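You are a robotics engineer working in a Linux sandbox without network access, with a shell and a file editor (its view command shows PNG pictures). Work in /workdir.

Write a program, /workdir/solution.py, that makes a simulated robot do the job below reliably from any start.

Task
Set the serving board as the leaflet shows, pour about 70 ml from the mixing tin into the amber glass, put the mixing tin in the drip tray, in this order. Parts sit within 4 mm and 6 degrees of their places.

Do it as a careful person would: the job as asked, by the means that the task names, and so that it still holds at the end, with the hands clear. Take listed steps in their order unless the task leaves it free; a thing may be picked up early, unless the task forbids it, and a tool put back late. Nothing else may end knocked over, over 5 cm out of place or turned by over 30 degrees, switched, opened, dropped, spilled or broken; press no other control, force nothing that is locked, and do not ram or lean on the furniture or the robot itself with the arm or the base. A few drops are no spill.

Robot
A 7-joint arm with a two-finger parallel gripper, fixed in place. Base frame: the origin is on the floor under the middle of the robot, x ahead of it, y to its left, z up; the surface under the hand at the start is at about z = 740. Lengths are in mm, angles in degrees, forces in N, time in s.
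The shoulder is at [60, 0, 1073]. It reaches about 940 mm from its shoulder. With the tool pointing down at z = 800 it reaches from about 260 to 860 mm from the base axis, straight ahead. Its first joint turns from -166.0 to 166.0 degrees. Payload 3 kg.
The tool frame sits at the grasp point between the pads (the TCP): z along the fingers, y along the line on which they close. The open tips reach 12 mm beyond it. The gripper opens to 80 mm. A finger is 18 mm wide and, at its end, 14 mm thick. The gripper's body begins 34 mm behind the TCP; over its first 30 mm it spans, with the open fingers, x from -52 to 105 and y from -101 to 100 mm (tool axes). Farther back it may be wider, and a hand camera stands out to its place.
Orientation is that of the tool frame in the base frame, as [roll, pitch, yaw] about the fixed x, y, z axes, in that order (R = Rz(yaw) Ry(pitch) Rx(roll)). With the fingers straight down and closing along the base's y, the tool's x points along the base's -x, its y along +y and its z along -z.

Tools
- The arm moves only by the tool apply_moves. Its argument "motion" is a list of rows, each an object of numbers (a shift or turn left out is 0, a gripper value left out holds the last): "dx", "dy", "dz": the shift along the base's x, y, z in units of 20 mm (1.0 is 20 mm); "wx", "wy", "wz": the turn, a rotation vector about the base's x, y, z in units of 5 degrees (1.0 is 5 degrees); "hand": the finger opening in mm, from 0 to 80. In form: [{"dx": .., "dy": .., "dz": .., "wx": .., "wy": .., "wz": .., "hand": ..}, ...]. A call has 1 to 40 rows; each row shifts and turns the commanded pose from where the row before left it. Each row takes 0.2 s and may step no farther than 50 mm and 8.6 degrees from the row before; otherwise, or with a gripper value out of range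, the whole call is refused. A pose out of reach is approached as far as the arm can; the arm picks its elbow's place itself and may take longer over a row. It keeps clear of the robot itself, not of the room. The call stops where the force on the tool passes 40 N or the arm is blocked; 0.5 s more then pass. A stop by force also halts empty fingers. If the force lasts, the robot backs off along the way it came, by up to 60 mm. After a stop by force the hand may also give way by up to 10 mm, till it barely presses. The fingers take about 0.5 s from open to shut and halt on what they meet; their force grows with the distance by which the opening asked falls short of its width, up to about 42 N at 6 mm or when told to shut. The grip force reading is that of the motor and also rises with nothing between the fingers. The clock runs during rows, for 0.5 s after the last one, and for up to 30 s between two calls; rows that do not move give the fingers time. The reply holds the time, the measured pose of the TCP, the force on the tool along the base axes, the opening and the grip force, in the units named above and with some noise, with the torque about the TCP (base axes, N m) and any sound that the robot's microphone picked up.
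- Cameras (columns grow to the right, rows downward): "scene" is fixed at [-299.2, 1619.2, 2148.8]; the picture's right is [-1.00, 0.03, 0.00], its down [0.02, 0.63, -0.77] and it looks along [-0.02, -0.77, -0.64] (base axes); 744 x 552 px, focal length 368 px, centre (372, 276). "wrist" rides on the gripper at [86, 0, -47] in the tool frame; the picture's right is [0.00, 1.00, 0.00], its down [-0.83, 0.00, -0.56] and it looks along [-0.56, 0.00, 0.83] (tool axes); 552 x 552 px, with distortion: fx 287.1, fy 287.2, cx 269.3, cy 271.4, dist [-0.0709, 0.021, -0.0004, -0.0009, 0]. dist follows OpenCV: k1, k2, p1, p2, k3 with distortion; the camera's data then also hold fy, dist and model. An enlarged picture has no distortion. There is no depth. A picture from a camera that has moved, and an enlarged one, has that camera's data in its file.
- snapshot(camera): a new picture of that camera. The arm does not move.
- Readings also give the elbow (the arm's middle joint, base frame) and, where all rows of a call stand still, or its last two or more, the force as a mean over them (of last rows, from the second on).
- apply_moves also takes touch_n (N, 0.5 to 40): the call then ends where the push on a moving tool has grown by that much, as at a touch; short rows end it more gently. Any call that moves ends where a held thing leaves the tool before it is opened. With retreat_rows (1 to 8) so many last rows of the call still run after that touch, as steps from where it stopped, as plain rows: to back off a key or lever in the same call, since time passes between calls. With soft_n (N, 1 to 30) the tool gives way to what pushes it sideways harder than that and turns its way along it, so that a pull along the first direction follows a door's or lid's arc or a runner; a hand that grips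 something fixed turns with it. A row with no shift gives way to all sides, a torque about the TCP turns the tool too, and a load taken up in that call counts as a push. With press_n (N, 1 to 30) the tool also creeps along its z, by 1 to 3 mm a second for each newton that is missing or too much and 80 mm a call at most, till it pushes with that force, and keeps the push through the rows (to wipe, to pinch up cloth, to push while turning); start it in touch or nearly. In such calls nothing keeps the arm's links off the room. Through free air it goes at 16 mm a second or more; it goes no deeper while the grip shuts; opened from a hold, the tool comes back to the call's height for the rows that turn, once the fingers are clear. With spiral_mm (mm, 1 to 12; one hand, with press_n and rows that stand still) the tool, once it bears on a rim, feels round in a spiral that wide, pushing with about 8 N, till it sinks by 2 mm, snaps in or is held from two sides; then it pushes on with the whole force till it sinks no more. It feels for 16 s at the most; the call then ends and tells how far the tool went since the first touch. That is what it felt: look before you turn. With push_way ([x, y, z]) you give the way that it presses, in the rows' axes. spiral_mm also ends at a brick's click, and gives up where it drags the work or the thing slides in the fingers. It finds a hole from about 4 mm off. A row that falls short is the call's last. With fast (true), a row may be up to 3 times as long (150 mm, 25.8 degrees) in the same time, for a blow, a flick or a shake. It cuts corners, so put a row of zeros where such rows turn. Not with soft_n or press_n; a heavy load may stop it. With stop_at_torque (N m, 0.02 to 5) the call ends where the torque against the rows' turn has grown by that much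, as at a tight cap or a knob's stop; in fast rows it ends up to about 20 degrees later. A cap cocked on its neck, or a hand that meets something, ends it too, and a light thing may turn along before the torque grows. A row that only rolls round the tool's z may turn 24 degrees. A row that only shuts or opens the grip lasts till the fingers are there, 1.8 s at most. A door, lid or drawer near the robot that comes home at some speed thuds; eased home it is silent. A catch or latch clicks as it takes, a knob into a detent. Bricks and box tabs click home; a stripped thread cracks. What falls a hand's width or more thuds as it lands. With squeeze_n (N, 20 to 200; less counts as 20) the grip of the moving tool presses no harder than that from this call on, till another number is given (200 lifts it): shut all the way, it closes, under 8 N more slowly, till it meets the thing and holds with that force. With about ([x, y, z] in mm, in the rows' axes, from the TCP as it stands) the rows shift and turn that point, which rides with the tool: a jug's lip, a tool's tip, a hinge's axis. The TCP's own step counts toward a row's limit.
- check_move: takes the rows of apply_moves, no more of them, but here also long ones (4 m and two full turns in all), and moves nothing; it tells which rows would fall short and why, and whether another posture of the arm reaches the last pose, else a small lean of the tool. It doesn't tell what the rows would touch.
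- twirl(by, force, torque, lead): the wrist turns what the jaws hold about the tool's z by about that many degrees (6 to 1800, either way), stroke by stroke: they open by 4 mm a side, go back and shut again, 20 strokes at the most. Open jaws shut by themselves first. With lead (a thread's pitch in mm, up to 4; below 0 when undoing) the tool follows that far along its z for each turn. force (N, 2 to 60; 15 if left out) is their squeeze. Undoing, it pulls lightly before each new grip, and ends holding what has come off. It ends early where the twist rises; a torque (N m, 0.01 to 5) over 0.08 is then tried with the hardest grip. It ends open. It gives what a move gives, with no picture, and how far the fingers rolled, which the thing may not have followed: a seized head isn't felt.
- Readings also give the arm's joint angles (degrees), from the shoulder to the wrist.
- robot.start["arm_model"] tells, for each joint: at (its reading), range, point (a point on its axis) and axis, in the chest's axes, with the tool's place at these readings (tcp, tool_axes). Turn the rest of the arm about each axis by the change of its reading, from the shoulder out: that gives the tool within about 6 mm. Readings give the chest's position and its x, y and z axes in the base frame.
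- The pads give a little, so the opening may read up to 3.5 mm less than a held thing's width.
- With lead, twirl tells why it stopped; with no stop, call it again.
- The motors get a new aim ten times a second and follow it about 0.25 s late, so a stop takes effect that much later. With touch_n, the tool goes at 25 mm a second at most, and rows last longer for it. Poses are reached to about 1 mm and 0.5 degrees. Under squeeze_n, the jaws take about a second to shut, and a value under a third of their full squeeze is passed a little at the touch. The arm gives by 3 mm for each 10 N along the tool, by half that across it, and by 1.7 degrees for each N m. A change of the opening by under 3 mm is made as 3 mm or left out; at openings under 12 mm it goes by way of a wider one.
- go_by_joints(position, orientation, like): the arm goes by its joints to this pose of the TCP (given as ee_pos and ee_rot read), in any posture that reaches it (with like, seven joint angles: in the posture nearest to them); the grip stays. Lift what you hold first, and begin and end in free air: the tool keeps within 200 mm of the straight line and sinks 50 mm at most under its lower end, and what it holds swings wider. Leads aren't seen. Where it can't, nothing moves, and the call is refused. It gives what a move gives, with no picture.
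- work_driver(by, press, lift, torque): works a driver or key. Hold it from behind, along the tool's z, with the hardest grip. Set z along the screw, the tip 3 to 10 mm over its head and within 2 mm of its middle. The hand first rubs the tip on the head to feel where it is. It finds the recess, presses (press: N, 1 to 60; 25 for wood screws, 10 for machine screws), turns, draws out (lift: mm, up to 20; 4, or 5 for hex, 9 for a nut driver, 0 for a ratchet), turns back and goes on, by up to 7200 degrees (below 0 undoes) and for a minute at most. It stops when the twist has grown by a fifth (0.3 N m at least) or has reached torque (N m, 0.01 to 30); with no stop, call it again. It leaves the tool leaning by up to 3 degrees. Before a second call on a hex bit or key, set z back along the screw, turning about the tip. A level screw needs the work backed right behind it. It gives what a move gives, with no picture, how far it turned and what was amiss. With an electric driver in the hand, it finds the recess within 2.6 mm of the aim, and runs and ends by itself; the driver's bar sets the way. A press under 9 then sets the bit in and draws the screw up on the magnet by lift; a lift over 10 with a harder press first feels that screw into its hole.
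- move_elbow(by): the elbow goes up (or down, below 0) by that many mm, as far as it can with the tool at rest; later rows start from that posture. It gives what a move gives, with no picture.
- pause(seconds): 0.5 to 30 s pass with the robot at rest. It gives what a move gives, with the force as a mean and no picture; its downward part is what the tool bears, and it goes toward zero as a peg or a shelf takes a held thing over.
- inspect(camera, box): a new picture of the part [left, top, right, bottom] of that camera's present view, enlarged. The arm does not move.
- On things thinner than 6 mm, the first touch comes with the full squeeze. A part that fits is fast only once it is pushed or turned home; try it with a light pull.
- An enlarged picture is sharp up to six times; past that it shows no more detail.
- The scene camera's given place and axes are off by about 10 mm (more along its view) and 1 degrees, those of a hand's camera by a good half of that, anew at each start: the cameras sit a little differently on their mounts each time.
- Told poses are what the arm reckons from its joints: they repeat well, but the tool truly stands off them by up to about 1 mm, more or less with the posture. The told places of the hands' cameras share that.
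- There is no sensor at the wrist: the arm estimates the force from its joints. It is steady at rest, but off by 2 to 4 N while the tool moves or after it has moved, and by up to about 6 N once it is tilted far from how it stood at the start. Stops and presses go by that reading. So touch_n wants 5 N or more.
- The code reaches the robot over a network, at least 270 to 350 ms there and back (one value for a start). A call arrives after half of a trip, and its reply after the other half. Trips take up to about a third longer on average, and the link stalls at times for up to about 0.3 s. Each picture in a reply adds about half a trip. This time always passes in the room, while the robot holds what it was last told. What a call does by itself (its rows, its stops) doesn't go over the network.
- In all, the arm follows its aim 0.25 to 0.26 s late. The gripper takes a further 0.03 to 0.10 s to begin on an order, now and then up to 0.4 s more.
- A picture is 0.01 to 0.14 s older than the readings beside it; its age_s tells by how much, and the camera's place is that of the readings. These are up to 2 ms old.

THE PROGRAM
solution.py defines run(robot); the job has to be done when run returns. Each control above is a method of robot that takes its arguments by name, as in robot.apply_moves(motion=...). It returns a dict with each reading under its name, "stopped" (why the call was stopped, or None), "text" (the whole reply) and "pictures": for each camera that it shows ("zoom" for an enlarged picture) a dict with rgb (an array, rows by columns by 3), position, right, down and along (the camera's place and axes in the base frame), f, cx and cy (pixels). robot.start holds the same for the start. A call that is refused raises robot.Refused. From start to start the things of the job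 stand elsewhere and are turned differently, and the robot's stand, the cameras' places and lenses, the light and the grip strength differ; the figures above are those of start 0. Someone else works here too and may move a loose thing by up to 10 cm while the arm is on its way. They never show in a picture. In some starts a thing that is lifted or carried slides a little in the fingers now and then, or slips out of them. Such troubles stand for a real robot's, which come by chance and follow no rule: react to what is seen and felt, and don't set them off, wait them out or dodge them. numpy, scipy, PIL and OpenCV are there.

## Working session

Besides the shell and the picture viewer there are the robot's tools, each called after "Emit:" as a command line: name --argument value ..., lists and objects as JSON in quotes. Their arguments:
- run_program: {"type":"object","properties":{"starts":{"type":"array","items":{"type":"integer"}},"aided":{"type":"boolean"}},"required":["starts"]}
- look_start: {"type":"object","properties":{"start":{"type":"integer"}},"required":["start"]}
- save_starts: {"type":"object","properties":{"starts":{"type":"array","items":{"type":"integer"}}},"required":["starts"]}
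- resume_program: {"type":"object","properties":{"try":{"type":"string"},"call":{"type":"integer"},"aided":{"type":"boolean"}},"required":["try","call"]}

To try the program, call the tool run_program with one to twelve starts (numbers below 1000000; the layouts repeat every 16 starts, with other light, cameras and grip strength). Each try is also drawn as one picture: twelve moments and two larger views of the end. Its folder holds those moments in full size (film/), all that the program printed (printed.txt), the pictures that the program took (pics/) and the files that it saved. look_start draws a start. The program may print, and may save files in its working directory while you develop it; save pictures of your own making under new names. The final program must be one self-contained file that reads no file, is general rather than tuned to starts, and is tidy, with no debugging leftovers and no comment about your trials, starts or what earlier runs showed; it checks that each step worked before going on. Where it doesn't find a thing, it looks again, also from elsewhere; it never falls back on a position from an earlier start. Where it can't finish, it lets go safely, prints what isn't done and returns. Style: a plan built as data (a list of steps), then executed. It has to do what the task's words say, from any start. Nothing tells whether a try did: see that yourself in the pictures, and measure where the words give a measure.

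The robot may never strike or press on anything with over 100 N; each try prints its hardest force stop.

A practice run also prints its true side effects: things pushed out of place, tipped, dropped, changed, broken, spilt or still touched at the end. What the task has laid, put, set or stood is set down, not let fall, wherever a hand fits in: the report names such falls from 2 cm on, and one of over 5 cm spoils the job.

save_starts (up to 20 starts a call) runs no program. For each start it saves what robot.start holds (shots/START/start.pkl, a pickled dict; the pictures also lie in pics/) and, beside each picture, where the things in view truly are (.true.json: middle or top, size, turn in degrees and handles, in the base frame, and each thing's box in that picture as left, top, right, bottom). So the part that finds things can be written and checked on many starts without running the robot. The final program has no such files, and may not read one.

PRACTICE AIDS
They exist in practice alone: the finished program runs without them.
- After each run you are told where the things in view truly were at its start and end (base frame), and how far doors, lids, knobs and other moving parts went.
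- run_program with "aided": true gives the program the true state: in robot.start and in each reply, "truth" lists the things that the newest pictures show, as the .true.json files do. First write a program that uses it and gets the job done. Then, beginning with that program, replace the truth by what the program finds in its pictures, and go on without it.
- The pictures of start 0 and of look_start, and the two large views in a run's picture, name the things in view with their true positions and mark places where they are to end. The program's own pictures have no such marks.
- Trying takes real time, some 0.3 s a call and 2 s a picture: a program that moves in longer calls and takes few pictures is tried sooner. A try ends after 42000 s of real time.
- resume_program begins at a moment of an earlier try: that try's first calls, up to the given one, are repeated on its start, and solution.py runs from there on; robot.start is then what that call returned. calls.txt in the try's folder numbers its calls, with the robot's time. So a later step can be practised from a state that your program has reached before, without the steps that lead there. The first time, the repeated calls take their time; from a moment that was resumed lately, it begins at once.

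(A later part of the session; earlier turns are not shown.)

```bash
cd /workdir && cat src/10_base.py src/20_arm.py src/30_room.py
```

```text
"""Sets the serving board, pours a measure from the mixing tin and puts the tin in the drip tray.

Lengths are in mm, angles in degrees and volumes in ml, all in the robot's base frame.
"""
import contextlib
import copy
import itertools
from dataclasses import dataclass, replace

import cv2
import numpy as np
from scipy.ndimage import gaussian_filter
from scipy.optimize import brentq, least_squares
from scipy.spatial.transform import Rotation

# ---------------------------------------------------------------------------------------------
# The parts
# ---------------------------------------------------------------------------------------------

TABLE = 740.0
BOARD_SIZE, BOARD_HEIGHT, RECESS_DEPTH = (260.0, 105.0), 24.0, 12.0
RECESSES = {"end recess": ((-80.0, 10.0), 29.8),
            "middle recess": ((20.0, 10.0), 29.8),
            "small recess": ((93.0, 10.0), 22.9)}
LABEL_AT, LABEL_SIZE = (20.0, -37.5), (40.0, 14.0)
ICE_TRAY_SIZE, ICE_TRAY_HEIGHT = (125.0, 185.0), 9.0
DRIP_TRAY_SIZE, DRIP_TRAY_HEIGHT = (110.0, 110.0), 12.0
TRAY_FLOOR = 4.0
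ICE, ICE_ROUNDING = 29.0, 2.5
# Round things are given by their radii and heights.
GLASS, GLASS_BORE, GLASS_HEIGHT, GLASS_FLOOR = 28.9, 25.85, 140.0, 12.0
TIN, TIN_FOOT, TIN_HEIGHT = 27.9, 24.0, 125.0
TIN_BORE, TIN_FOOT_BORE, TIN_DEPTH = 26.8, 22.8, 123.0
LIME, LIME_HEIGHT = 26.0, 23.5
STRAINER, STRAINER_HEIGHT, STRAINER_BAND = 29.1, 45.0, 14.5
REST, REST_BORE, REST_HEIGHT = 30.7, 26.0, 38.7

UP = np.array([0.0, 0.0, 1.0])


class Trouble(Exception):
    """A step cannot be carried on as planned."""


class Missing(Trouble):
    """A thing is not where it was thought to be."""


def level(azimuth):
    """Level unit vectors toward the given azimuths."""
    a = np.radians(azimuth)
    return np.stack([np.cos(a), np.sin(a), np.zeros_like(a)], -1)


def azimuth_of(vector):
    vector = np.asarray(vector)
    return np.degrees(np.arctan2(vector[..., 1], vector[..., 0]))


def wrap(angle, period=360.0):
    return (angle + period / 2) % period - period / 2


def apart(a, b):
    """Level distance between two points."""
    return float(np.hypot(a[0] - b[0], a[1] - b[1]))


def at_height(point, z):
    return np.array([point[0], point[1], z], float)


def turned(yaw, tilt):
    """The axes of things that are turned by `yaw` and tilted that way by `tilt`."""
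    yaw, tilt = np.broadcast_arrays(np.asarray(yaw, float), np.radians(tilt))
    ahead, cos, sin = level(yaw), np.cos(tilt)[..., None], np.sin(tilt)[..., None]
    return np.stack([ahead * cos - UP * sin, level(yaw + 90), ahead * sin + UP * cos], -2)


@dataclass
class Thing:
    """Where a thing is: the middle of its top face or rim, its turn and its tilt."""
    top: np.ndarray
    yaw: float = 0.0
    tilt: float = 0.0
    score: float = 0.0

    @property
    def row(self):
        return np.r_[self.top, self.yaw, self.tilt]

    def points(self, offsets):
        """Points given in the thing's own axes."""
        return self.top + np.asarray(offsets, float) @ turned(self.yaw, self.tilt)
# ---------------------------------------------------------------------------------------------
# The arm
# ---------------------------------------------------------------------------------------------

TIP, PAD_HALF_WIDTH = 12.0, 9.0
TRAVEL_HEIGHT, SKEW = 1050.0, 16.0
CAMERA_AT, CAMERA_LEAN = np.array([85.6, 0.1, -46.7]), 34.2
CAMERA_AXES = Rotation.from_euler("zy", [90.0, -CAMERA_LEAN], degrees=True).as_matrix()
MAST, MAST_BERTH = np.array([-150.0, 180.0]), 150.0
# Balls that hold the forearm: their places from the wrist along its two axes, and their radii.
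FOREARM = np.array([(0, 0, 70), (-70, 0, 70), (-140, 0, 70), (-210, 10, 75), (-290, 0, 80),
                    (-380, 0, 80), (0, 80, 64), (-70, 85, 58), (-140, 75, 58)], float)


def tool_axes(heading, lean, roll=0.0):
    """Tool frames. From pointing down with the camera toward `heading`, the tool leans that way
    by `lean`, and then tips to one side, and a little forward, by `roll`."""
    heading, lean, roll = np.broadcast_arrays(heading, lean, roll)
    skew = SKEW * np.sign(roll.ravel())
    tipped = Rotation.from_euler("ZXZ", np.c_[heading.ravel() + skew, roll.ravel(), -skew], True)
    turns = tipped * Rotation.from_euler("Y", -lean.reshape(-1, 1), True)
    return turns.as_matrix().reshape(heading.shape + (3, 3)) * [1, -1, -1]


@dataclass
class Pose:
    point: np.ndarray
    heading: float
    lean: float
    roll: float = 0.0

    @property
    def axes(self):
        return tool_axes(self.heading, self.lean, self.roll)

    def shifted(self, by):
        return replace(self, point=self.point + by)

    def raised_to(self, z):
        return replace(self, point=at_height(self.point, z))


def pose_of(point, axes):
    roll = np.degrees(np.arcsin(np.clip(-axes[2, 1] / np.cos(np.radians(SKEW)), -1, 1)))
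    heading = azimuth_of(axes[:, 1]) - azimuth_of(tool_axes(0.0, 0.0, roll)[:, 1])
    ahead, _, down = axes[:, 2] @ tool_axes(heading, 0.0, roll)
    return Pose(point, heading, np.degrees(np.arctan2(ahead, down)), roll)


def columns_of(poses):
    return map(np.array, zip(*((p.point, p.heading, p.lean, p.roll) for p in poses)))


class Linkage:
    """The arm's joints, to tell beforehand how easily poses are reached."""

    def __init__(self, start):
        model = start["arm_model"]
        chest, turn = np.array(start["chest position"]), np.array(start["chest axes"])
        self.zero, self.range = np.array(model["at"]), np.array(model["range"])
        self.points = chest + np.array(model["point"]) @ turn
        self.axes = np.array(model["axis"]) @ turn
        self.axes /= np.linalg.norm(self.axes, axis=1, keepdims=True)
        self.tcp = chest + np.array(model["tcp"]) @ turn
        self.tool = (np.array(model["tool_axes"]) @ turn).T
        self.shoulder = self.points[0]

    def bearing(self, point):
        return azimuth_of(point - self.shoulder)

    def unwound(self, point, heading):
        """The heading as a number on the stretch that the last joint can turn through."""
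        middle = self.bearing(point) + 180 - self.range[6].mean()
        return middle + wrap(heading - middle)

    def forward(self, angles):
        turn, shift = np.tile(np.eye(3), (len(angles), 1, 1)), np.zeros((len(angles), 3))
        points, axes = [], []
        for point, axis, change in zip(self.points, self.axes, np.radians(angles - self.zero).T):
            points.append(turn @ point + shift)
            axes.append(turn @ axis)
            turn = turn @ Rotation.from_rotvec(change[:, None] * axis).as_matrix()
            shift = points[-1] - turn @ point
        return turn @ self.tcp + shift, turn @ self.tool, np.stack(points, 1), np.stack(axes, 1)

    def at_reach(self, points, reach):
        """The points, brought to the given level distance from the shoulder."""
        outward = (points - self.shoulder) * [1, 1, 0]
        return points - outward + reach * level(azimuth_of(outward))

    def solve(self, points, headings, leans, rolls=0.0):
        """For each pose: the degrees left before a stop or a stretch, points of the forearm, and
        the joint angles."""
        bearing, near = self.bearing(points), self.at_reach(points, 550.0)
        angles = np.tile([0.0, 15.0, 0.0, 105.0, 0.0, 60.0, 0.0], (len(points), 1))
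        angles[:, 0], angles[:, 6] = bearing, bearing + 180 - self.unwound(points, headings)
        for count in range(-2, 20):
            first, second = np.clip([count / 8, count / 6 - 1], 0, 1)
            goal = tool_axes(headings, first * leans, second * rolls)
            tcp, tool, joints, axes = self.forward(angles)
            twist = Rotation.from_matrix(goal @ tool.transpose(0, 2, 1)).as_rotvec()
            error = np.hstack([near + second * (points - near) - tcp, 300 * twist])
            jacobian = np.concatenate([np.cross(axes, tcp[:, None] - joints), 300 * axes], 2)
            jacobian[:, 2] *= 0.3
            normal = jacobian.transpose(0, 2, 1) @ jacobian + 400 * np.eye(6)
            step = np.degrees(jacobian @ np.linalg.solve(normal, error[..., None]))[..., 0]
            step[:, 2] *= 0.3
            angles += step / np.maximum(1, abs(step).max(1, keepdims=True) / 25)
            angles[:, 3] = np.maximum(angles[:, 3], 33)
        forearm = joints[:, 4, None] + FOREARM[:, :2] @ axes[:, 4:6]
        from_mast = np.linalg.norm(forearm[..., :2] - MAST, axis=2).min(1) - MAST_BERTH
        to_stops = np.minimum(angles - self.range[:, 0], self.range[:, 1] - angles).min(1)
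        ease = np.min([to_stops, angles[:, 3] - 36, angles[:, 5], from_mast / 2], 0)
        return np.where(np.linalg.norm(error, axis=1) < 3, ease, -90), forearm, angles

    def ease(self, poses):
        """The least ease of reach among the poses."""
        return self.solve(*columns_of(poses))[0].min()


class Arm:
    """Moves the tool along straight, eased lines and keeps the latest readings."""

    def __init__(self, robot):
        self.robot, self.linkage, self.reading = robot, Linkage(robot.start), robot.start
        self.aim = self.measured()

    def measured(self):
        turn = Rotation.from_euler("xyz", self.reading["ee_rot"], degrees=True)
        return np.array(self.reading["ee_pos"], float), turn.as_matrix()

    @property
    def pose(self):
        return pose_of(*self.aim)

    @property
    def point(self):
        return self.measured()[0]

    @property
    def opening(self):
        return self.reading["opening"]

    def line(self, start, goal, speed, spin):
        turn = self.linkage.unwound(goal.point, goal.heading)
        turn -= self.linkage.unwound(start.point, start.heading)
        way, tip, roll = goal.point - start.point, goal.lean - start.lean, goal.roll - start.roll
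        seconds = max(np.linalg.norm(way) / speed, np.linalg.norm([turn, tip, roll]) / spin)
        count = max(1, int(np.ceil(seconds * 5 * np.pi / 2)))
        shares = (1 - np.cos(np.pi * np.arange(1, count + 1) / count)) / 2
        return [Pose(start.point + s * way, start.heading + s * turn, start.lean + s * tip,
                     start.roll + s * roll) for s in shares]

    def follow(self, poses, **options):
        """Runs through the poses, one row each. Returns why it stopped early, or None."""
        for first in range(0, len(poses), 40):
            rows, (point, axes) = [], self.aim
            for pose in poses[first:first + 40]:
                turn = Rotation.from_matrix(pose.axes @ axes.T).as_rotvec(degrees=True)
                values = np.r_[(pose.point - point) / 20, turn / 5].tolist()
                rows.append(dict(zip(("dx", "dy", "dz", "wx", "wy", "wz"), values)))
                point, axes = pose.point, pose.axes
            self.reading = self.robot.apply_moves(motion=rows, **options)
            self.aim = point, axes
            if self.reading["stopped"] or np.linalg.norm(self.point - point) > 5:
                self.aim = self.measured()
                return self.reading["stopped"] or "the arm fell short"
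        return None

    def path(self, stops, speed, spin):
        return [pose for leg in zip(stops, stops[1:]) for pose in self.line(*leg, speed, spin)]

    def move(self, *goals, speed=230.0, spin=40.0):
        """Moves through free air, by way of each of the goals."""
        self.run(self.path([self.pose, *goals], speed, spin))

    def run(self, poses):
        stopped = self.follow(poses)
        if stopped:
            raise Trouble(f"a move ended early ({stopped})")

    def route(self, start, goal):
        """Stops for going up, across and down to the goal, so that the hand turns where it has
        room to. Gives the ease of reach along them too."""
        start, end = (p.raised_to(max(TRAVEL_HEIGHT, p.point[2])) for p in (start, goal))
        wanted = min(12.0, self.linkage.ease([start, end]) - 3)
        routes = [[]]
        for reach in (600.0, 520.0):
            first, last = (replace(p, point=self.linkage.at_reach(p.point, reach))
                           for p in (start, end))
            upright = [replace(p, lean=min(start.lean, goal.lean, key=abs)) for p in (first, last)]
            routes += [[first, last], [*upright, last], [first, *upright]]
        eases = []
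        for stops in routes:
            eases.append(self.linkage.ease(self.path([start, *stops, end], 400.0, 70.0)))
            if eases[-1] >= wanted:
                break
        return [start, *routes[int(np.argmax(eases))], end, goal], max(eases)

    def travel(self, goal, **pace):
        """Goes over everything to the goal."""
        self.aim = self.measured()
        self.move(*self.route(self.pose, goal)[0][:-1], **pace)
        self.right_elbow()
        if goal.point[2] < TRAVEL_HEIGHT:
            self.move(goal, **pace)

    def right_elbow(self):
        """Brings the elbow back up where it has strayed to the side."""
        (ease,), _, (angles,) = self.linkage.solve(*columns_of([self.pose]))
        if ease > 0 and abs(self.reading["joint angles"][2] - angles[2]) > 20:
            point, axes = self.aim
            turn = Rotation.from_matrix(axes).as_euler("xyz", degrees=True)
            with contextlib.suppress(self.robot.Refused):
                self.reading = self.robot.go_by_joints(
                    position=point.tolist(), orientation=turn.tolist(), like=angles.tolist())

    def settle(self, goal):
        """Takes out what the arm lags behind its aim."""
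        self.move(goal)
        for _ in range(2):
            miss = goal.point - self.point
            if np.hypot(*miss[:2]) < 0.35:
                break
            self.follow([self.pose.shifted(miss)])

    def feel_to(self, goal, step=4.0):
        """Goes straight to the goal's point. Tells whether it touched something on the way."""
        here, way = self.pose, goal.point - self.pose.point
        shares = np.linspace(0, 1, 2 + int(np.linalg.norm(way) / step))[1:]
        return self.follow([here.shifted(s * way) for s in shares], touch_n=6.0) is not None

    def feel_down(self, z, step=4.0):
        return self.feel_to(self.pose.raised_to(z), step)

    def press_down(self, force, spiral, seconds=1.0):
        rows = [{"dz": 0.0}] * int(seconds * 5)
        self.reading = self.robot.apply_moves(motion=rows, press_n=force, spiral_mm=spiral,
                                              push_way=[0.0, 0.0, -1.0])
        self.aim = self.measured()

    def grip(self, opening, **options):
        self.reading = self.robot.apply_moves(motion=[{"hand": float(opening)}], **options)

    def pinch(self, opening):
        """Shuts the fingers on a soft thing, a little further each time, till they press it."""
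        for asked in opening - 0.6 * np.arange(4):
            self.grip(asked + 5)
            self.grip(asked)
            self.wait(0.5)
            if self.reading["gripper_force"] > 1.5:
                break

    def wait(self, seconds):
        self.reading = self.robot.pause(seconds=seconds)


# ---------------------------------------------------------------------------------------------
# Room for the hand
# ---------------------------------------------------------------------------------------------

def box_skin(xs, ys, zs, pitch=14.0):
    """Points over the surface of a box."""
    ticks = [np.linspace(a, b, int(np.ceil((b - a) / pitch)) + 1) for a, b in (xs, ys, zs)]
    grid = np.stack(np.meshgrid(*ticks), -1).reshape(-1, 3)
    return grid[((grid == grid.min(0)) | (grid == grid.max(0))).any(1)]


HAND_SKIN = np.vstack([box_skin((-22, 22), (-103, 103), (-60, -34)),
                       box_skin((-27, 27), (-104, 104), (-111, -70), 28.0),
                       box_skin((-53, -30), (-17, 17), (-84, -47)),
                       box_skin((79, 108), (-14, 14), (-85, -52)),
                       box_skin((30, 79), (-6, 6), (-98, -72), 26.0),
                       box_skin((-38, 38), (-90, -44), (-150, -113), 26.0)])


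def finger_skin(opening):
    half = opening / 2
    one = np.vstack([box_skin((-9, 9), (half, half + 15), (-6, TIP), 9.0),
                     box_skin((-11, 11), (half + 10, half + 27), (-34, -18))])
    return np.vstack([one, one * [1, -1, 1]])


def hand_bodies(opening):
    """The parts of the hand that its camera sees, as convex bodies."""
    half = opening / 2
    pad = box_skin((-10, 10), (half - 1, half + 16), (-7, TIP + 1))
    link = np.vstack([box_skin((-10, 10), (half + 6, half + 18), (-8, 4)),
                      box_skin((-12, 12), (half + 14, half + 34), (-36, -30))])
    root = box_skin((-12, 12), (half + 2, half + 30), (-36, -26))
    fingers = [part * [1, side, 1] for part in (pad, link, root) for side in (1, -1)]
    return fingers + [box_skin((-22, 22), (-104, 104), (-60, -33), 60.0)]


class HeightMap:
    """How high the table is built over, on a level grid."""
    CELL, HALF = 2.0, 620.0

    def __init__(self, middle):
        self.corner, self.size = np.array(middle[:2]) - self.HALF, int(2 * self.HALF / self.CELL)
        self.heights = np.zeros((self.size, self.size), np.float32)

    def cells(self, points):
        cells = np.rint((np.asarray(points)[..., :2] - self.corner) / self.CELL)
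        return np.clip(cells, 0, self.size - 1).astype(np.int32)

    def points(self):
        x, y = np.meshgrid(*(start + self.CELL * np.arange(self.size) for start in self.corner))
        return np.stack([x, y, np.full_like(x, TABLE)], -1)

    def covered(self, outline):
        mask = np.zeros(self.heights.shape, np.uint8)
        return cv2.fillConvexPoly(mask, cv2.convexHull(self.cells(outline)), 1) > 0

    def distance_to(self, mask):
        cells = cv2.distanceTransform((~mask).astype(np.uint8), cv2.DIST_L2, 5)
        return np.minimum(cells, self.size) * self.CELL

    def build(self, mask, z):
        self.heights = np.where(mask, np.maximum(self.heights, z), self.heights)

    def clearance(self, points):
        """The distance from each point to the nearest thing on the table; below zero inside."""
        cells = self.cells(points)
        index, nearest = cells[..., 1] * self.size + cells[..., 0], np.float32(200.0)
        z = points[..., 2].astype(np.float32)
        for top in np.unique(self.heights)[1:]:
            built, above = self.heights >= top, z - top
            beside = (self.distance_to(built) - self.distance_to(~built)).flat[index]
            outside = np.hypot(np.maximum(beside, 0), np.maximum(above, 0))
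            nearest = np.minimum(nearest, outside + np.minimum(np.maximum(beside, above), 0))
        return nearest


def rate_poses(linkage, room, poses, opening, load=np.zeros((0, 3)), arm_room=None):
    """Rates poses that are come to from above, by free room and by ease of reach.

    The rating is below zero where a pose is unfit. `load` holds points of a thing in the hand,
    and `arm_room` takes the place of `room` for all that is behind the hand.
    """
    points, *angles = columns_of(poses)
    ease, forearm, _ = linkage.solve(points, *angles)
    lifted = np.c_[points[:, :2], np.maximum(points[:, 2], TRAVEL_HEIGHT)]
    ease = np.minimum(ease, linkage.solve(lifted, *angles[:2])[0])
    axes = tool_axes(*angles).transpose(0, 2, 1)
    skin = points[:, None] + np.vstack([HAND_SKIN, load, finger_skin(opening)]) @ axes
    wrist = points[:, None] + np.outer([-140, -180, -220, -260], UP) @ axes
    links = (arm_room or room).clearance(np.concatenate([wrist, forearm], 1))
    free = np.min([room.clearance(skin).min(1), (links - [*[50] * 4, *FOREARM[:, 2]]).min(1),
                   skin[:, :len(HAND_SKIN), 2].min(1) - TABLE - DRIP_TRAY_HEIGHT], 0)
    rating = np.minimum(free - 2, 1.5 * (ease - 2))
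    return np.minimum(rating, 14) + 0.15 * np.clip(rating - 14, 0, 40)
```

```bash
cd /workdir && cat src/40_view.py src/50_find.py
```

```text
# ---------------------------------------------------------------------------------------------
# Pictures
# ---------------------------------------------------------------------------------------------

class View:
    """A picture from the hand's camera, freed of distortion.

    `hiding` holds the corners of convex bodies that ride with the hand and block the view.
    """

    def __init__(self, picture, hiding, mount):
        told = np.array([[picture["f"], 0, picture["cx"] - 0.5],
                         [0, picture.get("fy", picture["f"]), picture["cy"] - 0.5], [0, 0, 1]])
        self.f, self.centre, self.rgb = float(picture["f"]), told[:2, 2], picture["rgb"]
        if "dist" in picture:
            ideal = told.copy()
            ideal[1, 1] = self.f
            maps = cv2.initUndistortRectifyMap(told, np.array(picture["dist"]), None, ideal,
                                               self.rgb.shape[1::-1], cv2.CV_32FC1)
            self.rgb = cv2.remap(self.rgb, *maps, cv2.INTER_CUBIC, None, cv2.BORDER_REPLICATE)
        axes = np.array([picture["right"], picture["down"], picture["along"]]).T
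        self.told = np.array(picture["position"], float), Rotation.from_matrix(axes).as_matrix()
        self.hiding, self.fields = hiding, {}
        self.logs = np.log(self.rgb.astype(np.float32) + 12)
        soft = cv2.GaussianBlur(self.logs, (0, 0), 1.0)
        self.hue = soft[..., :2] - soft[..., 1:]
        self.remount(mount)

    def placed(self, mount):
        """The camera's place and axes, if it sits off its told place by this shift and turn."""
        eye, axes = self.told
        return eye + axes @ mount[:3], axes @ Rotation.from_rotvec(mount[3:], True).as_matrix()

    def remount(self, mount):
        self.mount, (self.eye, self.axes) = mount, self.placed(mount)
        clear = np.zeros(self.rgb.shape[:2], np.uint8)
        clear[3:-3, 3:-3] = 1
        for corners in self.hiding:
            cv2.fillConvexPoly(clear, cv2.convexHull(self.pixels(corners).astype(np.int32)), 0)
        self.clear = cv2.erode(clear, np.ones((5, 5), np.uint8)).astype(np.float32)

    def hidden_by(self, bodies):
        view = copy.copy(self)
        view.hiding = bodies
        view.remount(self.mount)
        return view

    def local(self, points):
        return (points - self.eye).astype(np.float32) @ self.axes.astype(np.float32)

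    def pixels(self, points):
        local = self.local(points)
        return local[..., :2] * (self.f / np.maximum(local[..., 2:], 5)) + self.centre

    def rays(self, pixels):
        return np.c_[(pixels - self.centre) / self.f, np.ones(len(pixels))]

    @staticmethod
    def sample(layer, pixels):
        """What a layer of the picture holds at these pixels, and zero outside it."""
        flat = pixels.reshape(-1, 2).astype(np.float32)
        rows = np.resize(flat, (len(flat) // 1024 + 1, 1024, 2))
        values = cv2.remap(layer, rows, None, cv2.INTER_LINEAR).reshape(-1, *layer.shape[2:])
        return values[:len(flat)].reshape(pixels.shape[:-1] + layer.shape[2:])

    def edges(self, blur):
        """How plainly an edge runs through each pixel, as a vector at twice its normal's angle."""
        blur = max(0.8, 2 ** (round(2 * np.log2(blur)) / 2))
        if blur not in self.fields:
            soft = cv2.GaussianBlur(self.logs, (0, 0), max(0.6, 0.4 * blur))
            gy, gx = np.gradient(soft, axis=(0, 1))
            tensor = np.stack([gx * gx - gy * gy, 2 * gx * gy, gx * gx + gy * gy], -1).sum(2)
            tensor = cv2.GaussianBlur(tensor, (0, 0), 0.8 * blur)
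            energy = tensor[..., 2]
            usual = 2 * np.percentile(energy, 25) + 0.2 * cv2.GaussianBlur(energy, (0, 0), 2 * blur)
            self.fields[blur] = tensor[..., :2] / (0.8 * energy + usual + 1e-7)[..., None]
        return self.fields[blur]

    def edge_along(self, points, tangents, blur):
        """How well edges run along the tangents, within `blur` mm, and whether the points show."""
        local, way = self.local(points), tangents @ self.axes.astype(np.float32)
        blur = blur * self.f / np.linalg.norm(local[len(local) // 2, 0])
        slope = local[..., :2] / np.maximum(local[..., 2:], 5)
        pixels, way = slope * self.f + self.centre, way[..., :2] - slope * way[..., 2:]
        field = self.sample(self.edges(blur), pixels)
        dx, dy = way[..., 0], way[..., 1]
        along = (field[..., 0] * (dy * dy - dx * dx) - field[..., 1] * 2 * dx * dy)
        return along / (dx * dx + dy * dy + 1e-9), self.sample(self.clear, pixels)

    def like(self, points, hue):
        """How like the given hue the picture is at the points, and whether they show."""
        if hue not in self.fields:
            middle, spread = np.array(hue, np.float32).reshape(2, 2)
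            like = 1 / (1 + (((self.hue - middle) / spread) ** 2).sum(2) ** 2)
            burnt_out = (self.rgb[..., 1] > 248) & (middle[1] > 0.3)
            self.fields[hue] = np.maximum(like, np.float32(0.7) * burnt_out)
        pixels = self.pixels(points)
        return self.sample(self.fields[hue], pixels), self.sample(self.clear, pixels)


# The edges of a wide open pad that the camera sees: both ends, and the way out of the pad.
PAD_EDGES = np.array([[(7.8, 42.5, 10.65), (7.8, 47.5, 10.65), (0, 0, 1)],
                      [(7.8, 49.7, 7.6), (7.8, 49.7, -3.4), (0, 1, 0)],
                      [(6.0, 47.9, -5.35), (-6.0, 47.9, -5.35), (0, 1, 0)],
                      [(-7.9, 46.5, -5.35), (-7.9, 41.5, -5.35), (-1, 0, 0)]])


def shift_by_pads(views, mount):
    """The camera's shift at which the dark pads lie where they belong."""
    grey = cv2.GaussianBlur(np.mean([view.logs.mean(2) for view in views], 0), (0, 0), 0.8)
    first, last, out = np.vstack([PAD_EDGES, PAD_EDGES * [1, -1, 1]]).transpose(1, 0, 2)
    pairs = np.linspace(first, last, 6) + np.multiply.outer([-0.3, 0.3], out[None])
    pairs = (pairs.reshape(2, -1, 3) - CAMERA_AT) @ CAMERA_AXES
    shift, turn = mount[:3], Rotation.from_rotvec(mount[3:], degrees=True).as_matrix()
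    for step in (0.4, 0.05):
        shifts = shift + step * np.array(list(itertools.product(range(-9, 10), repeat=3)))
        local = (pairs[:, None] - shifts[:, None]) @ turn
        pixels = local[..., :2] / local[..., 2:] * views[0].f + views[0].centre
        dark, light = View.sample(grey, pixels)
        shift = shifts[(light - dark).sum(1).argmax()]
    return shift


def fit_mount(views):
    """How the camera sits off its told place, from the marks that the views have in common and
    from the open fingers."""
    sift, marks = cv2.SIFT_create(2000, contrastThreshold=0.02, enable_precise_upscale=True), []
    for view in views:
        grey = cv2.cvtColor(view.rgb, cv2.COLOR_RGB2GRAY)
        spots, looks = sift.detectAndCompute(grey, view.clear.astype(np.uint8))
        if len(spots) > 20:
            marks.append((view, view.rays(np.array([spot.pt for spot in spots])), looks))
    pairs = []
    for (one, rays, looks), (other, other_rays, other_looks) in itertools.combinations(marks, 2):
        same = np.array([(best.queryIdx, best.trainIdx)
                         for best, rival in cv2.BFMatcher().knnMatch(looks, other_looks, k=2)
                         if best.distance < 0.75 * rival.distance])
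        if len(same) >= 10:
            pairs.append((one, other, rays[same[:, 0]], other_rays[same[:, 1]]))
    if len(pairs) < 4:
        raise Trouble("the pictures have too little in common to set the camera by")

    def misses(mount):
        result = []
        for one, other, rays, other_rays in pairs:
            (eye, axes), (other_eye, other_axes) = one.placed(mount), other.placed(mount)
            lines = np.cross(other_eye - eye, other_rays @ other_axes.T) @ axes
            other_lines = np.cross(other_eye - eye, rays @ axes.T) @ other_axes
            slope = np.linalg.norm(np.c_[lines[:, :2], other_lines[:, :2]], axis=1)
            result.append(one.f * (lines * rays).sum(1) / slope)
        return np.concatenate(result)

    mount = np.zeros(6)
    for scale in (4.0, 1.5, 0.5):
        mount = least_squares(misses, mount, loss="cauchy", f_scale=scale).x
    for _ in range(2):
        mount[:3] = shift_by_pads(views, mount)
        mount[3:] = least_squares(lambda turn: misses(np.r_[mount[:3], turn]), mount[3:],
                                  loss="cauchy", f_scale=0.5).x
    return mount

# ---------------------------------------------------------------------------------------------
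# Finding things
# ---------------------------------------------------------------------------------------------

def circle(radius, z=0.0, count=24, weight=1.0, at=(0.0, 0.0)):
    """A line of a thing: rows of a point, the tangent there, and the weight it has."""
    around = (np.arange(count) + 0.618 * radius) * 360.0 / count
    return np.c_[radius * level(around) + [*at, z], level(around + 90), np.full(count, weight)]


def rectangle(size, z=0.0, count=6, weight=1.0, at=(0.0, 0.0), share=0.8):
    sides, along = [], share * np.linspace(-1, 1, count)[:, None]
    for azimuth in (0.0, 90.0, 180.0, 270.0):
        points = (level(azimuth) + along * level(azimuth + 90)) * [*size, 0] / 2 + [*at, z]
        sides.append(np.c_[points, np.tile([*level(azimuth + 90), weight], (count, 1))])
    return np.vstack(sides)


def cube_edges(side, middle):
    around = np.vstack([rectangle((side, side), z, 3, share=0.7) for z in (-side / 2, side / 2)])
    edges = np.vstack([around, around[around[:, 3] ** 2 > 0.5][:, [2, 1, 0, 5, 4, 3, 6]]])
    return edges + [0, 0, middle, 0, 0, 0, 0]


def patch(inner, outer, z=0.0):
    """Spots where a thing shows its hue, and spots around it where it does not."""
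    return np.vstack([circle(inner / 2, z, 4), circle(inner, z, 6), circle(outer, z, 8, -0.5)])


def prism(*lines):
    return np.vstack(lines)[:, :3]


def block(size, height):
    return prism(*(rectangle(size, z, 2, share=1) for z in (0, -height)))


def weighed(views, poses, marks, read):
    """The weighted mean of what `read` finds at the marks, for each of a thing's poses.

    A pose is a row of x, y, z, yaw and tilt. Marks that do not show count a little against it.
    """
    result, weights = [], marks[:, 6].astype(np.float32)
    whole = np.maximum(weights, 0)
    for part in np.array_split(poses, len(poses) * len(marks) // 200000 + 1):
        axes = turned(part[:, 3], part[:, 4]).astype(np.float32)
        points = part[:, None, :3].astype(np.float32) + marks[:, :3].astype(np.float32) @ axes
        tangents = marks[:, 3:6].astype(np.float32) @ axes
        found, shown = 0, 0
        for view in views:
            values, clear = read(view, points, tangents)
            found, shown = found + (values * clear) @ weights, shown + clear @ whole
        result.append(found / (0.8 * shown + 0.2 * len(views) * whole.sum()))
    return np.concatenate(result)


@dataclass
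class Kind:
    """What a kind of thing looks like, in its own axes from the middle of its top.

    `body` holds points of its hull. `period` is the turn after which it looks the same again,
    `toppled` the height of its top and its tilt when it lies on its side, `sure` the score that
    it has at least in a close look, and `lifted` more lines that show when it is in the hand.
    """
    height: float
    body: np.ndarray
    lines: tuple
    spots: np.ndarray
    hue: tuple
    period: float = 0.0
    toppled: tuple = ()
    sure: float = 0.75
    lifted: tuple = ()
    shortlist = 1500

    def middle(self, thing):
        return thing.points([0.0, 0.0, -self.height / 2])

    @property
    def radius(self):
        return np.linalg.norm(self.body[:, :2], axis=1).max()

    def edges_at(self, view, points, tangents, blur):
        return view.edge_along(points, tangents, blur)

    def line_score(self, views, poses, blur, rough=False):
        marks = self.lines[0][::2] if rough else np.vstack(self.lines)
        return weighed(views, poses, marks, lambda *where: self.edges_at(*where, blur))

    def hue_score(self, views, poses):
        return 0.4 * weighed(views, poses, self.spots, lambda view, at, _: view.like(at, self.hue))


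class ClearCube(Kind):
    """A clear cube with rounded edges, known by its outline and by the calm around that."""
    shortlist = 20000

    def edges_at(self, view, points, tangents, blur):
        normals = np.cross(tangents, points - view.eye.astype(np.float32))
        normals /= np.linalg.norm(normals, axis=-1, keepdims=True)
        facing = (normals * (points - points.mean(-2, keepdims=True))).sum(-1)
        normals *= np.sign(facing)[..., None]
        on, clear = view.edge_along(points + ICE_ROUNDING * normals, tangents, blur)
        beyond = view.edge_along(points + (ICE_ROUNDING + 2.5 * blur) * normals, tangents, blur)[0]
        return 1.5 * on - abs(beyond), clear * (abs(facing) > ICE / 2 - ICE_ROUNDING)


def glass(hue):
    return Kind(GLASS_HEIGHT, prism(circle(GLASS), circle(GLASS, -GLASS_HEIGHT)),
                (circle(GLASS), circle(GLASS_BORE)), patch(18, 75, -50), hue,
                lifted=(circle(GLASS, -GLASS_HEIGHT),))


def tray(size, height, hue, period):
    lines = (rectangle(size, -1, 8), rectangle(np.subtract(size, 9), -3, 8, 0.3))
    spots = patch(0.4 * min(size), 0.75 * max(size))
    return Kind(height, block(size, height), lines, spots, hue, period, sure=1.15)


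# Hues are log(red / green) and log(green / blue), followed by the spread of each.
TABLE_HUE, GREY = (-0.13, 0.17, 0.08, 0.13), (0.0, 0.01, 0.08, 0.11)
HOLLOW = Kind(BOARD_HEIGHT, None, (circle(RECESSES["end recess"][1]),), patch(20, 90),
              (0.19, 0.16, 0.1, 0.12))
ICE_FROM_ABOVE = Kind(ICE, None, (rectangle((ICE, ICE), -ICE_ROUNDING, 8, share=0.75),),
                      patch(9, 50), GREY, 90.0)
KINDS = {
    "board": Kind(BOARD_HEIGHT, block(BOARD_SIZE, BOARD_HEIGHT),
                  (np.vstack([circle(radius, at=at) for at, radius in RECESSES.values()]),
                   rectangle(BOARD_SIZE, count=8), rectangle(LABEL_SIZE, count=3, at=LABEL_AT)),
                  np.vstack([rectangle((26, 5), count=2, at=LABEL_AT),
                             rectangle((64, 26), count=2, weight=-0.5, at=LABEL_AT)]),
                  (0.2, 0.7, 0.3, 0.4), 360.0),
    "drip tray": tray(DRIP_TRAY_SIZE, DRIP_TRAY_HEIGHT, (0.9, 0.06, 0.4, 0.25), 90.0),
    "ice tray": tray(ICE_TRAY_SIZE, ICE_TRAY_HEIGHT, GREY, 180.0),
    "amber glass": glass((0.33, 0.8, 0.25, 0.4)),
    "soda glass": glass((-0.07, 0.11, 0.1, 0.12)),
    "mixing tin": Kind(TIN_HEIGHT, prism(*(circle(TIN + s * (TIN_FOOT - TIN), -s * TIN_HEIGHT)
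                                           for s in np.linspace(0, 1, 12))),
                       (circle(TIN), circle(TIN_BORE)), patch(18, 75, -10), (0.03, 0.1, 0.07, 0.2)),
    "lime": Kind(LIME_HEIGHT, prism(circle(LIME), circle(0.7 * LIME, -LIME_HEIGHT)),
                 (circle(LIME, count=36),), patch(19, 38), (-0.03, 0.45, 0.09, 0.25)),
    "strainer rest": Kind(REST_HEIGHT, prism(circle(REST), circle(REST + 3, -REST_HEIGHT)),
                          (circle(REST), circle(REST_BORE)), patch(14, 52, -6), GREY),
    "strainer": Kind(STRAINER_HEIGHT, prism(circle(STRAINER), circle(STRAINER, -STRAINER_BAND),
                                            circle(4.7, -STRAINER_HEIGHT)),
                     (circle(STRAINER), circle(26.2), circle(23.3, -3.0),
                      circle(STRAINER, -STRAINER_BAND, weight=0.4)),
                     patch(14, 48, -6), GREY, toppled=(31.7, 51.5), sure=1.0),
    "ice block": ClearCube(ICE, block((ICE, ICE), ICE),
                           (cube_edges(ICE - 2 * ICE_ROUNDING, -ICE / 2),),
                           patch(9, 50), GREY, 90.0),
}


def kind_of(name):
    return KINDS[name.rstrip(" 0123456789")]


def spread(poses, *offsets):
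    """Each pose with every mix of the offsets to x, y, z, yaw and tilt."""
    mixes = np.stack(np.meshgrid(*offsets, indexing="ij"), -1).reshape(-1, 5)
    return (np.reshape(poses, (-1, 1, 5)) + mixes).reshape(-1, 5)


def distinct(poses, scores, count, gap):
    """The best poses that lie at least `gap` apart."""
    chosen, scores = [], scores.copy()
    while len(chosen) < count and len(scores) and scores.max() > -np.inf:
        chosen.append(poses[scores.argmax()])
        scores[np.hypot(*(poses[:, :2] - chosen[-1][:2]).T) < gap] = -np.inf
    return chosen


def refine(views, kind, pose, blurs=(2.0, 1.0), rise=False, turn=True):
    """Shifts and turns a pose till the thing's lines lie best on the pictures' edges."""
    lever = np.radians(np.linalg.norm(kind.lines[0][:, :2], axis=1).max())
    turns, tilts = bool(turn and (kind.period or pose[4])), bool(turn and pose[4])
    free = np.array([1, 1, rise or tilts, turns / lever, tilts / lever])
    for blur in blurs:
        for step in (blur, blur / 2, blur / 4):
            for _ in range(4):
                near = spread(pose, *([0, -step * f, step * f] if f else [0] for f in free))
                scores = kind.line_score(views, near, blur)
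                pose = near[scores.argmax()]
                if scores.argmax() == 0:
                    break
    score = scores.max() + kind.hue_score(views, pose[None])[0]
    return Thing(pose[:3], wrap(pose[3]), pose[4], float(score))


def candidates(views, kind, floor, count=5, blurs=(2.0, 1.0)):
    """The likeliest places of a thing that rests on one of the floor points, best first."""
    things = []
    for height, tilt in [(kind.height, 0.0), kind.toppled][:1 + bool(kind.toppled)]:
        poses = np.c_[floor + height * UP, np.zeros((len(floor), 2))]
        hues, period = kind.hue_score(views, poses), 360.0 if tilt else kind.period
        if period:
            keep = np.argsort(-hues)[:kind.shortlist]
            yaws = np.arange(0, period, 15.0 if tilt else 6.0)
            poses, hues = spread(poses[keep], 0, 0, 0, yaws, tilt), np.repeat(hues[keep], len(yaws))
        scores = kind.line_score(views, poses, blurs[0], rough=True) + hues
        starts = distinct(poses, scores, count, 7 * blurs[0])
        things += [refine(views, kind, pose, blurs) for pose in starts]
    things.sort(key=lambda thing: -thing.score)
    return [thing for rank, thing in enumerate(things)
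            if all(apart(thing.top, better.top) > 10 for better in things[:rank])]


def find_board(views, floor):
    """The board, by trying each round hollow as one of its large recesses."""
    kind, poses = KINDS["board"], []
    yaws = np.arange(0, 360, 2.0)
    for hollow in candidates(views, HOLLOW, floor, 8):
        for name in ("end recess", "middle recess"):
            tops = hollow.top - np.r_[RECESSES[name][0], 0] @ turned(yaws, 0.0)
            poses.append(np.c_[tops, yaws, 0 * yaws])
    poses = np.vstack(poses)
    scores = kind.line_score(views, poses, 2.0) + kind.hue_score(views, poses)
    return refine(views, kind, poses[scores.argmax()])


def ice_reach(view, middle, azimuth):
    """How far a stack of ice reaches out from a glass's axis, at a side that faces about this way.

    `middle` is level with the stack's top. The side shows as the start of a band of straight lines.
    """
    xs, ys, bands = np.arange(30.0, -4.0, -0.25), np.arange(-9.0, 9.1, 0.5), []
    grid = np.stack(np.meshgrid(xs, ys, -ICE_ROUNDING), -1)[:, :, 0]
    for yaw in azimuth + np.arange(-7.5, 7.6, 1.5):
        strip = view.sample(view.logs, view.pixels(Thing(middle, yaw).points(grid)))
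        low, high = np.percentile(6 * gaussian_filter(strip, (1.5, 1, 0), (0, 2, 0)), [25, 75], 0)
        bands.append(np.linalg.norm(np.maximum(low, 0) + np.minimum(high, 0), axis=1))
    band = np.minimum(np.sqrt(max(bands, key=np.sum)), 0.5)
    outside, inside = np.full(12, -1 / 12), np.full(20, 1 / 20)
    return xs[np.correlate(band, [*outside, *inside]).argmax() + len(outside)] - 0.5


def table_points(middle, radius, pitch=3.0):
    ticks = np.arange(-radius, radius + pitch, pitch)
    offsets = np.stack(np.meshgrid(ticks, ticks, 0.0), -1).reshape(-1, 3)
    return at_height(middle, TABLE) + offsets[np.linalg.norm(offsets, axis=1) <= radius]
```

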